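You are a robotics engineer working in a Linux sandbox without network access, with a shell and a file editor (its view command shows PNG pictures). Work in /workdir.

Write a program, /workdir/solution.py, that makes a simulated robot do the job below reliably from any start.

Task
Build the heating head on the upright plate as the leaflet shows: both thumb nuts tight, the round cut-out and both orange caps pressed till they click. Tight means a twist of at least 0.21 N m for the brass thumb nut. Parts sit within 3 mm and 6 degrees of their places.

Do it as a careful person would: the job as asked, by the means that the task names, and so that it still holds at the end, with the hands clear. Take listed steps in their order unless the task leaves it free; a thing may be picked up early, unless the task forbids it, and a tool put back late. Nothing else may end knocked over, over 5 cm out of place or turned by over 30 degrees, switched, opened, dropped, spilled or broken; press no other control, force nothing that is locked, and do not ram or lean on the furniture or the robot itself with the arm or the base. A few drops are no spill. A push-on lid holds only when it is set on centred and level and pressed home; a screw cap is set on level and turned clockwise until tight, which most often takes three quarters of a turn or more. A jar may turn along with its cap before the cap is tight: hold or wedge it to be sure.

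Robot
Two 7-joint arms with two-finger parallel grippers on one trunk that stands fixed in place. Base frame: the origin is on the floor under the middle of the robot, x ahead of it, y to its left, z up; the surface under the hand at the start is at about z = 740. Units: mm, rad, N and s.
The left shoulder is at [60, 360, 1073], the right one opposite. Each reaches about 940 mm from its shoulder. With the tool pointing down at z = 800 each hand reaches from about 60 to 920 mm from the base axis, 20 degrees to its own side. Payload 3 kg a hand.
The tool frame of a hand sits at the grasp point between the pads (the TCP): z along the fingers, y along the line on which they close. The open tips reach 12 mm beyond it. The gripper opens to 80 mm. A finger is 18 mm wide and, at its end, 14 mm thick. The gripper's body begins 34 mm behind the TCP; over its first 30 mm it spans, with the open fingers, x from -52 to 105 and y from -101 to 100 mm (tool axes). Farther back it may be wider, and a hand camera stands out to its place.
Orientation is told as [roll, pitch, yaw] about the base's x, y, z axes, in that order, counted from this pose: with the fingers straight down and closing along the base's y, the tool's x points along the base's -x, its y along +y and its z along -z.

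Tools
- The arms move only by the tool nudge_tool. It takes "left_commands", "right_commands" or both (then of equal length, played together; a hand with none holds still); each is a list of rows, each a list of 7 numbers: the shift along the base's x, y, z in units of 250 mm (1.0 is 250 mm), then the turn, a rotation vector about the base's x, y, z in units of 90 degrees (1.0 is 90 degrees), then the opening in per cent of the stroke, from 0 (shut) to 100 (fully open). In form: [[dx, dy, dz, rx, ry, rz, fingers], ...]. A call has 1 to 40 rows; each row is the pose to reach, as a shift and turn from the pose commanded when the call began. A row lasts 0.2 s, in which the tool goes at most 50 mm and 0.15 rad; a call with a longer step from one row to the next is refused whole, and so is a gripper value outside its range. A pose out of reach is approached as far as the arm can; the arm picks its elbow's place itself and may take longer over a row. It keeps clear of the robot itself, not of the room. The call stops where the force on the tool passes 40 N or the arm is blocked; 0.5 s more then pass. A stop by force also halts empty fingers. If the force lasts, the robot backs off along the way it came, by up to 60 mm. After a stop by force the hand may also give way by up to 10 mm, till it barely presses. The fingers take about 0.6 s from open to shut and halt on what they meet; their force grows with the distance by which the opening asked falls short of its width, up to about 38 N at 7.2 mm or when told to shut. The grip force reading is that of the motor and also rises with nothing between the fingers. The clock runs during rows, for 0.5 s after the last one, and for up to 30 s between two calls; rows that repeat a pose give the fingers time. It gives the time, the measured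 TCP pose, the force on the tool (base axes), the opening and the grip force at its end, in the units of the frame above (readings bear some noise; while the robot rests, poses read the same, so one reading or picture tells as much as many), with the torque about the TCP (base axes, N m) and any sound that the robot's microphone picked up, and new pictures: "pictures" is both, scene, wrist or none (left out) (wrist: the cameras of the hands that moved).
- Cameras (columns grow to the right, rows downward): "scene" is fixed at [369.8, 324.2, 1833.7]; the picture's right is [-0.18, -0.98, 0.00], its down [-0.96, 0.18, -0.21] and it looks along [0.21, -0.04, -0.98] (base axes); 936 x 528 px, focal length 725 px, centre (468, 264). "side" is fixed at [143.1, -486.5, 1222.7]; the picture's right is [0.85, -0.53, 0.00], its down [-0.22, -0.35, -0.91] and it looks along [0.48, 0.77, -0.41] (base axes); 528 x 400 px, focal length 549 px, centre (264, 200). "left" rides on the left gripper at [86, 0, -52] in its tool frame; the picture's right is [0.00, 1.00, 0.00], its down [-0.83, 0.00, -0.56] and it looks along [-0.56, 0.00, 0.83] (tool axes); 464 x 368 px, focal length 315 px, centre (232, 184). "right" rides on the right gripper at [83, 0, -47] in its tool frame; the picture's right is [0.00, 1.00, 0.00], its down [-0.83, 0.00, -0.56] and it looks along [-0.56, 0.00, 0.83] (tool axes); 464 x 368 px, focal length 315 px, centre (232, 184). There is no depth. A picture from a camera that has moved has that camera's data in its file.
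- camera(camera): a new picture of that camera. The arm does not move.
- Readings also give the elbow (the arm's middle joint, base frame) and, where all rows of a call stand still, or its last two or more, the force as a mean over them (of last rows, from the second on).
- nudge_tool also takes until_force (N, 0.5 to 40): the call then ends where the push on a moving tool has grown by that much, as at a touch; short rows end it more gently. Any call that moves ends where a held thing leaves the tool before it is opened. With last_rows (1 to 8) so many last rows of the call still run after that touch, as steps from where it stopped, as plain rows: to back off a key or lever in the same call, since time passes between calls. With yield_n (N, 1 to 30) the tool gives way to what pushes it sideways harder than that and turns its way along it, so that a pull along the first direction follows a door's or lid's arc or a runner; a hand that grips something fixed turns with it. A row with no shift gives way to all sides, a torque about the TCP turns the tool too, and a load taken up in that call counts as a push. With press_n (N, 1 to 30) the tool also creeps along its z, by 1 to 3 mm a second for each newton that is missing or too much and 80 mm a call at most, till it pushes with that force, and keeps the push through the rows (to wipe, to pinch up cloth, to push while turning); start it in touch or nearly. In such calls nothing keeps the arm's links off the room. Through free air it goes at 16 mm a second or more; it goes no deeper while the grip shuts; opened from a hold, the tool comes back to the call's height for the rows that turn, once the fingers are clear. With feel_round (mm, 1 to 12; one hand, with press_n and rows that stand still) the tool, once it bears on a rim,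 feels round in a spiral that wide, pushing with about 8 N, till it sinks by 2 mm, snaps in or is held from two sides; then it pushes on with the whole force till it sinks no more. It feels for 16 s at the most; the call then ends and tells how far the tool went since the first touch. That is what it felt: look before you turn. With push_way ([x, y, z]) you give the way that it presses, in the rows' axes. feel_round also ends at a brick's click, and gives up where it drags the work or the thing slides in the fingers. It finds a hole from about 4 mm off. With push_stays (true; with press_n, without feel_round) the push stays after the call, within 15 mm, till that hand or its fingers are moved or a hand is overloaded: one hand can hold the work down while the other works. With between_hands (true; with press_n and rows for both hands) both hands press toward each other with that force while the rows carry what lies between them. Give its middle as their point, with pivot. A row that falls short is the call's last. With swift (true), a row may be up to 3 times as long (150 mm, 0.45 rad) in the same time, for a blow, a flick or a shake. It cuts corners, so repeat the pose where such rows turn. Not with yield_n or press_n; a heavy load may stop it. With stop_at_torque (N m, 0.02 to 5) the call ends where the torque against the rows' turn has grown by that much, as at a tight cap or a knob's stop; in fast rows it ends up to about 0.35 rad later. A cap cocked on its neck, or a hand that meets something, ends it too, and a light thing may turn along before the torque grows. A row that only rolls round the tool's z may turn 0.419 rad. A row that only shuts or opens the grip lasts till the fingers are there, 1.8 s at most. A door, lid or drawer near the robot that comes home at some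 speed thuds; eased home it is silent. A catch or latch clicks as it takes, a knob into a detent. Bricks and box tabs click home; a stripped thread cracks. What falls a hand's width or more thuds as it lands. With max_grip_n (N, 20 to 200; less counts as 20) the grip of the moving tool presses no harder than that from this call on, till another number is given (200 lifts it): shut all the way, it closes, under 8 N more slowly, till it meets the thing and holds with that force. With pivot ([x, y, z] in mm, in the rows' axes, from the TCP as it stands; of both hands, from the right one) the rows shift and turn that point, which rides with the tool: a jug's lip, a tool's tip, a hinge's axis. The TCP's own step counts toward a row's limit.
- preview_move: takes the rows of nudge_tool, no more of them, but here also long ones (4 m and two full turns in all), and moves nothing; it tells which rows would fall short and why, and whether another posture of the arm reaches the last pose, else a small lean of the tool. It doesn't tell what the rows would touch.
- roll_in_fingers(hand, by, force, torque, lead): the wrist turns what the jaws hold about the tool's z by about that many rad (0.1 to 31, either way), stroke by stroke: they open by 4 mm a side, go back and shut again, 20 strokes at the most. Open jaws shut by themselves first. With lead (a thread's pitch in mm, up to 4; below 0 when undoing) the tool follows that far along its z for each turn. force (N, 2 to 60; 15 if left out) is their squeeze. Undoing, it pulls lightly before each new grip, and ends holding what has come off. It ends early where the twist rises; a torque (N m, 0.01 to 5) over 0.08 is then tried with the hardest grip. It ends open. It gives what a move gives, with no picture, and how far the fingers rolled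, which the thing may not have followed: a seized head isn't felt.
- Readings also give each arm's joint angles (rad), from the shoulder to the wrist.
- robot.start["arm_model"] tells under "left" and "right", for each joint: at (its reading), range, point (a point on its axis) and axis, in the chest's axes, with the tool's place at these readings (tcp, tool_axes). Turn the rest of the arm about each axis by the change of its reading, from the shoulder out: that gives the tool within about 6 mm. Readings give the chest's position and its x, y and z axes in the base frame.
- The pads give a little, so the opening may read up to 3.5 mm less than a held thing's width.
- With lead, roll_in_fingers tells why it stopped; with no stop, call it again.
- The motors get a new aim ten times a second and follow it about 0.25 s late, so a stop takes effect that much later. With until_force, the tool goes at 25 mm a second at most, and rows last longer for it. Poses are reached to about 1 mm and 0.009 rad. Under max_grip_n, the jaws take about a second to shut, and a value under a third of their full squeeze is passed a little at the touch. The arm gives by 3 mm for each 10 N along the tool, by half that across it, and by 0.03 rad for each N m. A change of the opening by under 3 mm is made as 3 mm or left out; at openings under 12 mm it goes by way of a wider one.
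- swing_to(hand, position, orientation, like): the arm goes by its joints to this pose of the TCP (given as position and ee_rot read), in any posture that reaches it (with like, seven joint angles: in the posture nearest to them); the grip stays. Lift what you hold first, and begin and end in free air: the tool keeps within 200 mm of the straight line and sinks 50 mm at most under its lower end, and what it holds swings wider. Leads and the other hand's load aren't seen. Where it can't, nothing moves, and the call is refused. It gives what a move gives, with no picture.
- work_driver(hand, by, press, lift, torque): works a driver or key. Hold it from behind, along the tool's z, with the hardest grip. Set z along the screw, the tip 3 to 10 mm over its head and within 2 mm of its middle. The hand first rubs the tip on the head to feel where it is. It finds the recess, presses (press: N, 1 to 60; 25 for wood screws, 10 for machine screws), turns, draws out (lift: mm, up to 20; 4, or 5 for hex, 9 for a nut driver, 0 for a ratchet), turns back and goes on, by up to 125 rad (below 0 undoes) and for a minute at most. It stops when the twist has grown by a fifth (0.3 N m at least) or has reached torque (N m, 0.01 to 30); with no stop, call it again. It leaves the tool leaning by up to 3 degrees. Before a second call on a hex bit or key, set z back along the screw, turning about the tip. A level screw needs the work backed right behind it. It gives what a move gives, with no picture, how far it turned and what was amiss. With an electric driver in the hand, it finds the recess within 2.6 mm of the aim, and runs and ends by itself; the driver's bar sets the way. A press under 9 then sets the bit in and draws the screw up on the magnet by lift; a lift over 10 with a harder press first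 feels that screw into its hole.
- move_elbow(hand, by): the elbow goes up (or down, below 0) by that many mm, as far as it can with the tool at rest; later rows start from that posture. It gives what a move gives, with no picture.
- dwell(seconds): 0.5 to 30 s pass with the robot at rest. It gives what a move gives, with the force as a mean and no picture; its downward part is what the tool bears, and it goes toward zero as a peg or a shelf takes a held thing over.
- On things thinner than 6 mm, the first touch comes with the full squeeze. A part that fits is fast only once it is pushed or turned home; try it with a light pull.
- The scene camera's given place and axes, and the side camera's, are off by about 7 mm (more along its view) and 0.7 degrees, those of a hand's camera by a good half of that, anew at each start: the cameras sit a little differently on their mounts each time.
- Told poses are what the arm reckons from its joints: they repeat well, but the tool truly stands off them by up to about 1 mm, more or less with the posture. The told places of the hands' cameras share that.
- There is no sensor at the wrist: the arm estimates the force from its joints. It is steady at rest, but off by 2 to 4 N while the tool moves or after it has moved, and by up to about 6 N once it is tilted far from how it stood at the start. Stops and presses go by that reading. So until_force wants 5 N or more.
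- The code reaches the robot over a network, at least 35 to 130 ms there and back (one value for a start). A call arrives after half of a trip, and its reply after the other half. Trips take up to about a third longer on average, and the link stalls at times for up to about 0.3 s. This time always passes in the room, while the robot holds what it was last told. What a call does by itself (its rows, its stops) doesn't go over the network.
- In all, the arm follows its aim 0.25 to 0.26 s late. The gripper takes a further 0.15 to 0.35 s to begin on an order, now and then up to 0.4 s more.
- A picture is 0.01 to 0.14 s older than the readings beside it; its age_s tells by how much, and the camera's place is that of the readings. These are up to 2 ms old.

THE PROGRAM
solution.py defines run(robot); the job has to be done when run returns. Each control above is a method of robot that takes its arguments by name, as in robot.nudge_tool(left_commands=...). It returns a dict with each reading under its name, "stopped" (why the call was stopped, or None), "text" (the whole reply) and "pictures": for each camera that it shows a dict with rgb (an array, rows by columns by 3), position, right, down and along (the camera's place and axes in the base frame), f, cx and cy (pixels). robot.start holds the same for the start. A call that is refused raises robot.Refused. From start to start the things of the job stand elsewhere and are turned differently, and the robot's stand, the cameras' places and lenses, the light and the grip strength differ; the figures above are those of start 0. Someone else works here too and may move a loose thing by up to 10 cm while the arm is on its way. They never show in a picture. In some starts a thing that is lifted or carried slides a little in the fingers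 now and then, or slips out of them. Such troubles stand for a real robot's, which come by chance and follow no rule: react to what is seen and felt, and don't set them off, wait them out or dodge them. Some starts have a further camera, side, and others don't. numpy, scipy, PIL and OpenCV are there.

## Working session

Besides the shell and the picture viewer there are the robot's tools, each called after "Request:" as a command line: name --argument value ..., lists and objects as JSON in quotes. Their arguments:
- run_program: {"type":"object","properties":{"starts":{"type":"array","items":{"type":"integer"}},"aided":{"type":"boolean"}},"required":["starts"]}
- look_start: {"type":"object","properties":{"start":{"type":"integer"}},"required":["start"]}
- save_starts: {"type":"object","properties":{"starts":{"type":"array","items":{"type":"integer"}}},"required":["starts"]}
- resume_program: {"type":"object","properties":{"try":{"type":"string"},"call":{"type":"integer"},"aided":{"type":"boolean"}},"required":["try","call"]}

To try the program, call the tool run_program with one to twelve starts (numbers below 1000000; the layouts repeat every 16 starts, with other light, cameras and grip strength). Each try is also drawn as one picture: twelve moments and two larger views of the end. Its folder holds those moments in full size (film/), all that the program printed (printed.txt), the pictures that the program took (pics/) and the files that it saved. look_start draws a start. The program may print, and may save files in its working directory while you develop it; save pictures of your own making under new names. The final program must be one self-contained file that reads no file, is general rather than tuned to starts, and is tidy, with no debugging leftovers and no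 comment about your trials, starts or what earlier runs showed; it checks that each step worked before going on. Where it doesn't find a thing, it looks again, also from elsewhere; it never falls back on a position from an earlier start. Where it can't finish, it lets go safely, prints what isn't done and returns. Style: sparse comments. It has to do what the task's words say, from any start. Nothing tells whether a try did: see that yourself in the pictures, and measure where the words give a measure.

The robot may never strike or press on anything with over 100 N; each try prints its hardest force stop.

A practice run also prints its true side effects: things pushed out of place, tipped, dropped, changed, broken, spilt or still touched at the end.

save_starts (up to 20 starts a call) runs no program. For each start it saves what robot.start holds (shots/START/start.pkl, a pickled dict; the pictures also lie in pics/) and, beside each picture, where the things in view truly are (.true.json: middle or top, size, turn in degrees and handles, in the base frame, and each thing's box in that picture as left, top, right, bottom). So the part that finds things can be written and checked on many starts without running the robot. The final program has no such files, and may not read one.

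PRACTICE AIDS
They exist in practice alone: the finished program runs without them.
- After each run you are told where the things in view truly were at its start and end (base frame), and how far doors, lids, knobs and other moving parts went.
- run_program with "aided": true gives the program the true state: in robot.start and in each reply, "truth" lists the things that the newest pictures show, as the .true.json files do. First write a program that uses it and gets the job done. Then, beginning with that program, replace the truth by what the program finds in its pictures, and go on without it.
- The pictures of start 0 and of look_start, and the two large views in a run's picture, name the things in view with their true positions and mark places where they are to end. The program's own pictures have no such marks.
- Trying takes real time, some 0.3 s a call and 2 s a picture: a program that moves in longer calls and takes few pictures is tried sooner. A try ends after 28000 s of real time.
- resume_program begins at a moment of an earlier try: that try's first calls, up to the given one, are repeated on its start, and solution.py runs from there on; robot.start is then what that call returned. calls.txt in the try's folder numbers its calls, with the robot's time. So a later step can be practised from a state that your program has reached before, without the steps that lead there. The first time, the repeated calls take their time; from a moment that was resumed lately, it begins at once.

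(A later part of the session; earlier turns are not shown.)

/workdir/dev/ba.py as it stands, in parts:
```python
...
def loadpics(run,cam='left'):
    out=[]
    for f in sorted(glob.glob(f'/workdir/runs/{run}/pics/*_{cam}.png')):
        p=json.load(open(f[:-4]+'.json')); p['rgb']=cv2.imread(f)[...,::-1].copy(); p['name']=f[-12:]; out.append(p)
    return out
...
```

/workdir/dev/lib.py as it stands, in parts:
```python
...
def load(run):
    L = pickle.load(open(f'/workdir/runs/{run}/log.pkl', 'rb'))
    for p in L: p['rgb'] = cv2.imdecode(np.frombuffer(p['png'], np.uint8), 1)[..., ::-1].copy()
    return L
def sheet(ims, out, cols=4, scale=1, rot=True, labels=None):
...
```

View /workdir/v/a.png

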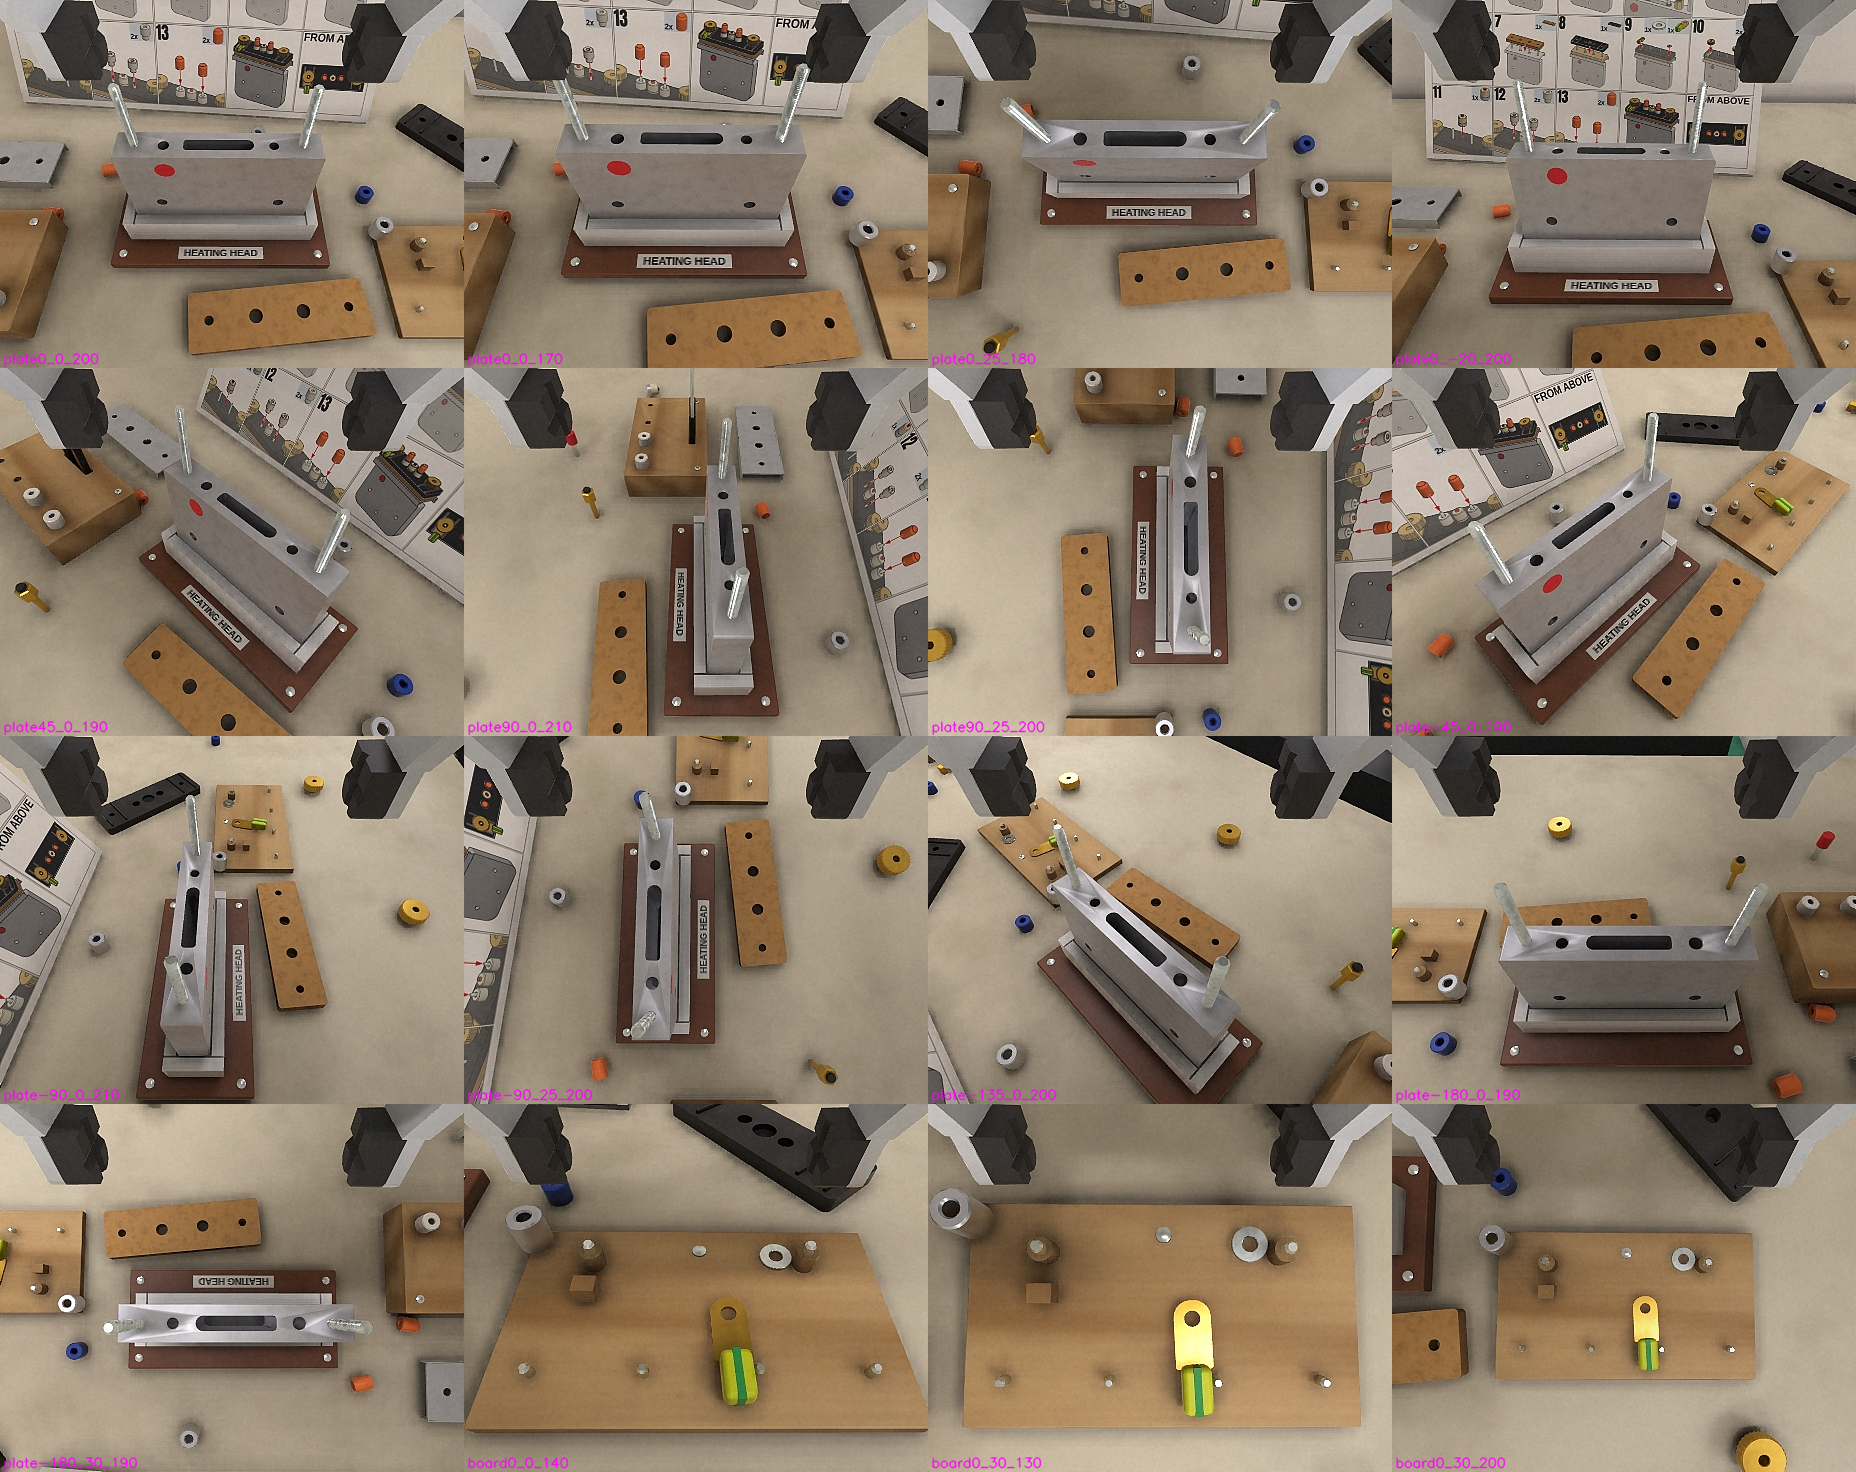

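View /workdir/v/b.png

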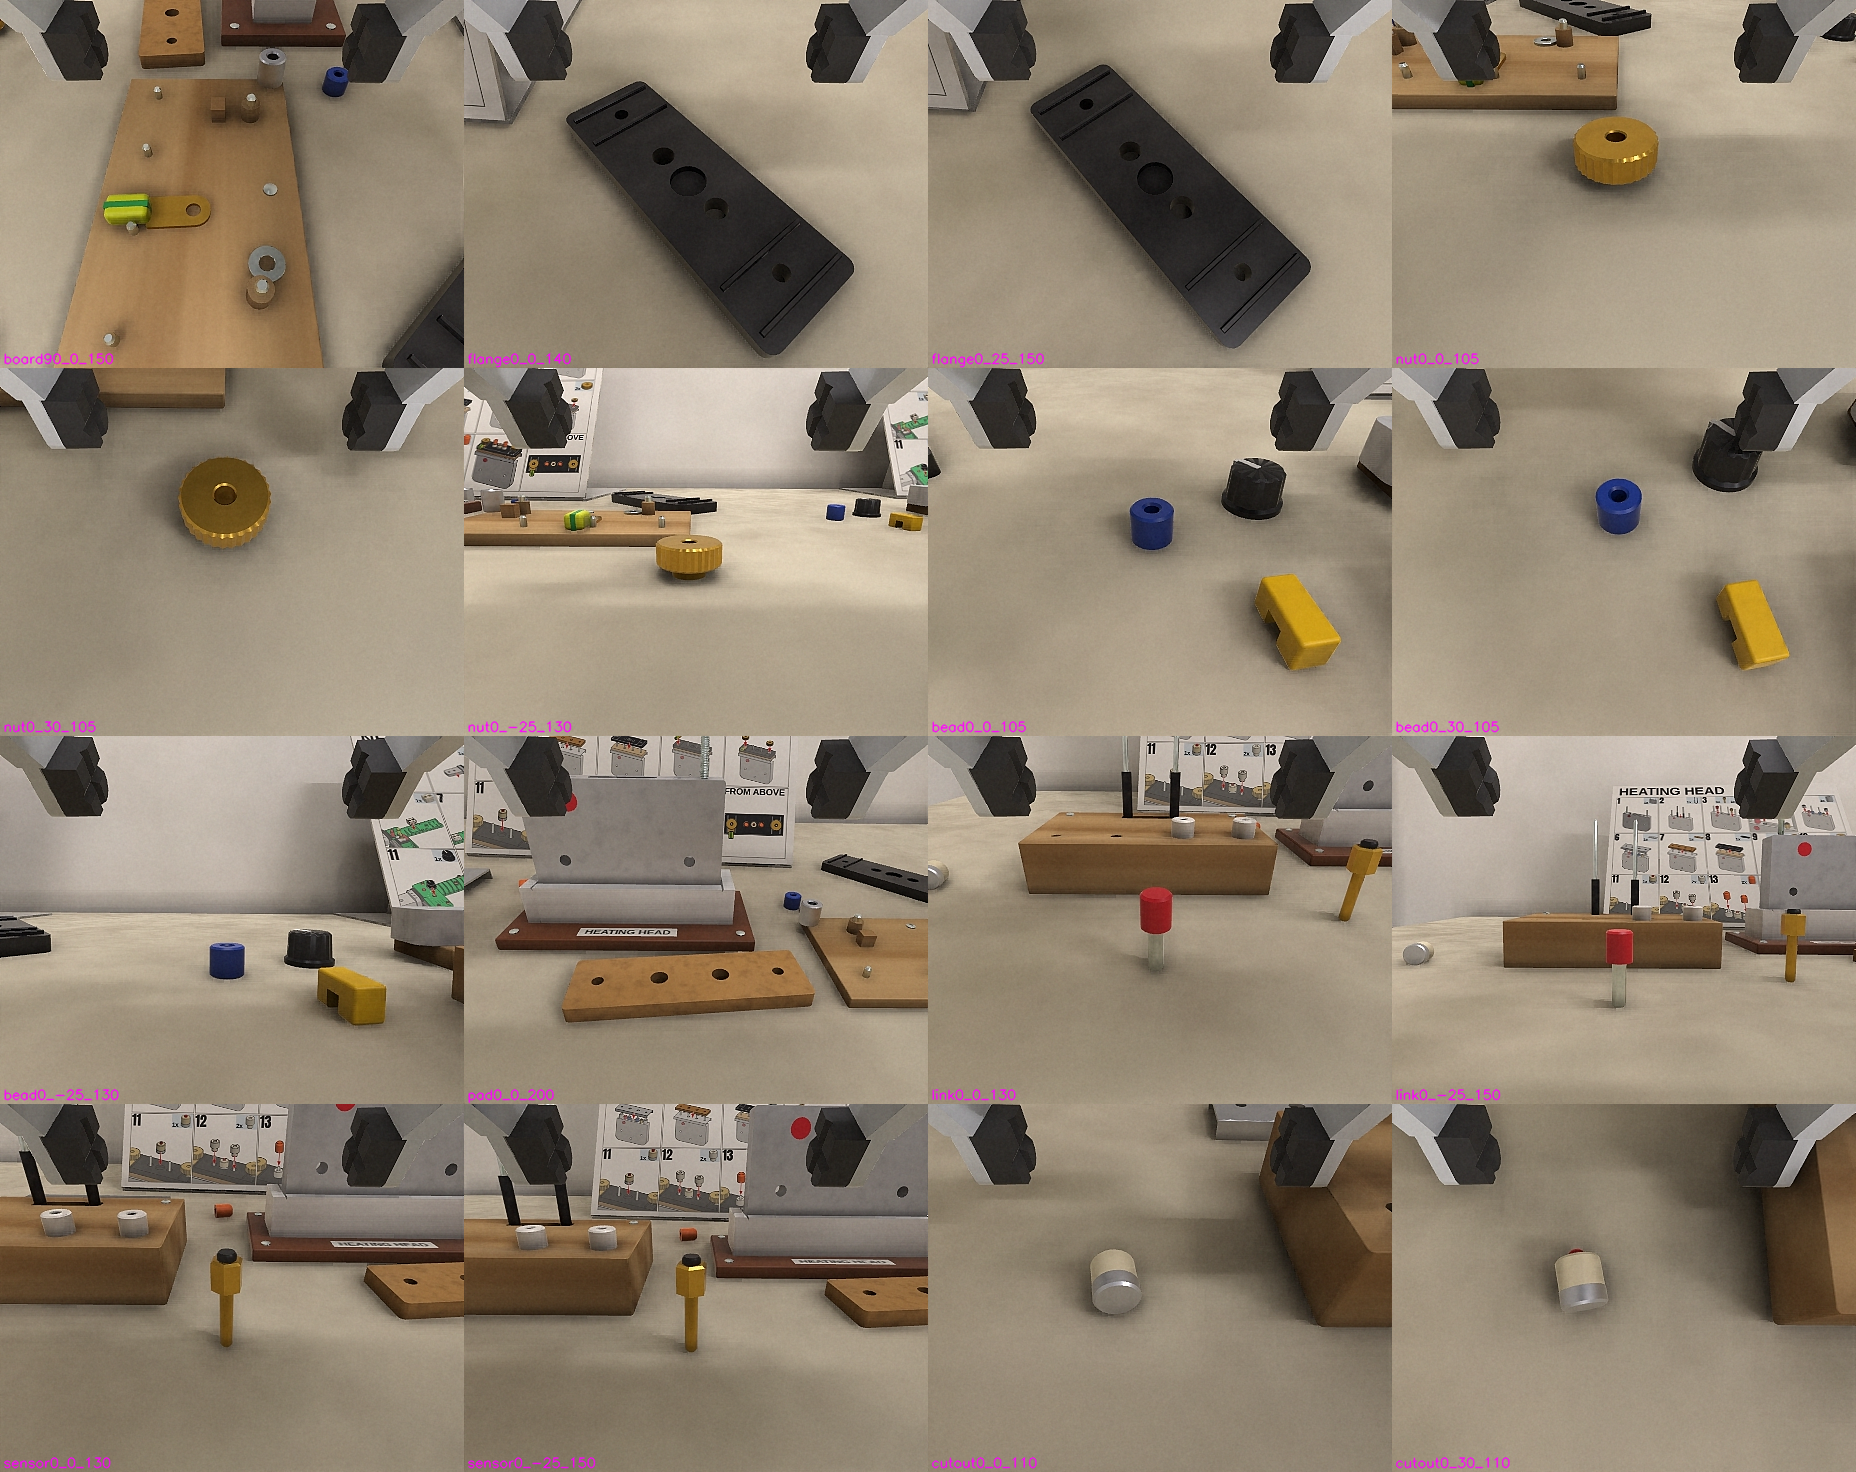

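```bash
cd /workdir/dev; cat > /tmp/s1.py <<'E'
import sys; sys.path.insert(0,'/workdir/dev')
from lib import *
ims=[];lab=[]
for s in (1,3,6,8,9,10):
    L=load(f'006_start{s}')
    if s==1: print([p['name'] for p in L])
    for k in (3,6,9,12):
        ims.append(L[k]['rgb']); lab.append(f"{s} {L[k]['name']}")
sheet(ims[:12],'/workdir/v/a.png',cols=4,labels=lab[:12])
sheet(ims[12:],'/workdir/v/b.png',cols=4,labels=lab[12:])
ims=[cv2.imread(f'/workdir/shots/{s}/pics/000_scene.png')[...,::-1] for s in range(16)]
sheet(ims,'/workdir/v/c.png',cols=4,rot=False,scale=.5,labels=list(range(16)))
E
python3 /tmp/s1.py
```

```text
['s400_350_0', 's400_50_0', 's620_-20_0', 's760_130_0', 's640_270_0', 's790_380_0', 's660_520_0', 's740_700_0', 's450_700_0', 's600_720_-90', 's720_500_-90', 's500_450_-90', 's720_330_90', 's500_250_60']
```

View /workdir/v/a.png

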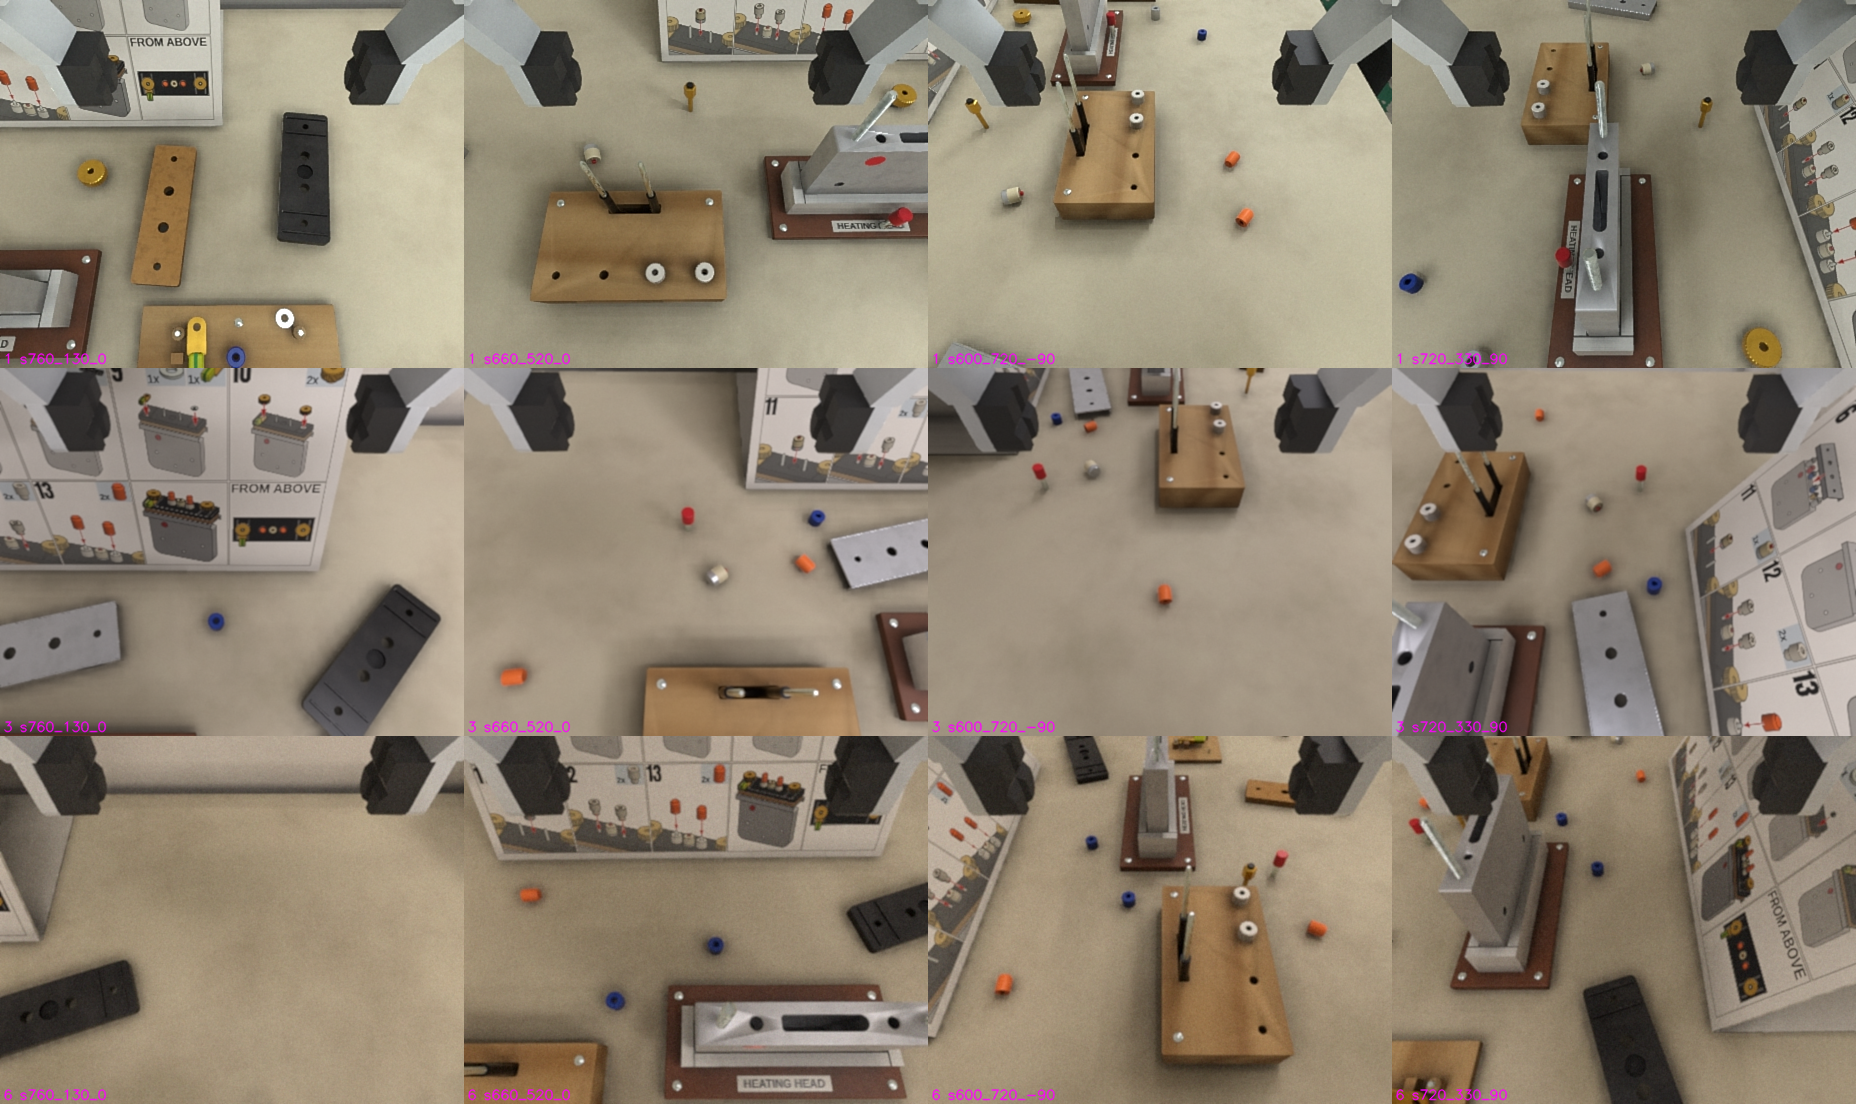

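View /workdir/v/c.png

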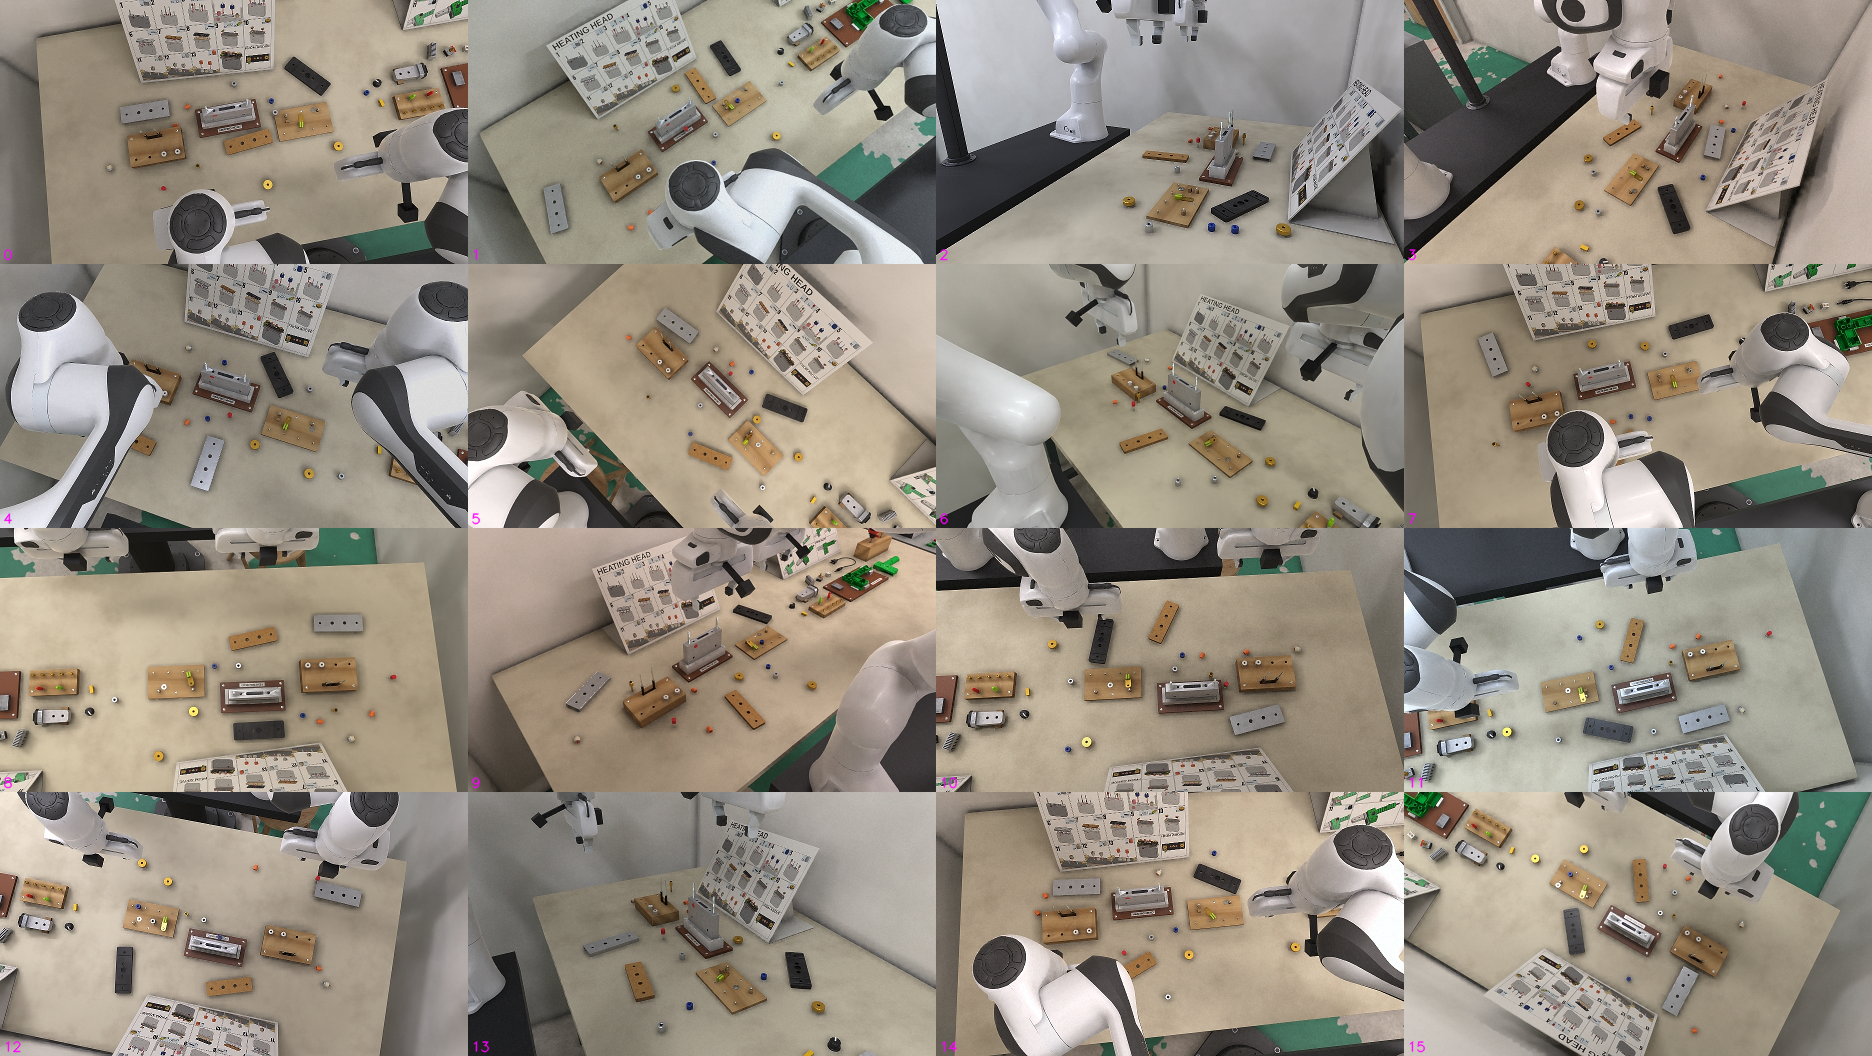

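```bash
cd /workdir/dev; cat > /tmp/s1.py <<'E'
import sys; sys.path.insert(0,'/workdir/dev')
from lib import *
from ba import loadpics
L=load('005_start0')+load('007_start0')[11:]
sel=[p for p in L if not p['name'].startswith('fing')][32:]
sel=[p for p in sel if p['name'] in ('cutout-90_0_110', 'cutout-180_0_110', 'rack0_0_190','shield-180_30_220', 'cap-90_0_150', 'cap-180_10_150','shield-90_0_180','spacer0_-10_105','bush0_0_120','el0_-10_160', 'el-90_0_190')]+[L[4]]
sheet([p['rgb'] for p in sel],'/workdir/v/a.png',cols=4,labels=[p['name'] for p in sel])
P=loadpics('002_start0')+loadpics('003_start0')
sheet([p['rgb'] for p in P],'/workdir/v/b.png',cols=6,scale=.5,labels=list(range(len(P))))
print(len(P))
E
python3 /tmp/s1.py
```

```text
38
```

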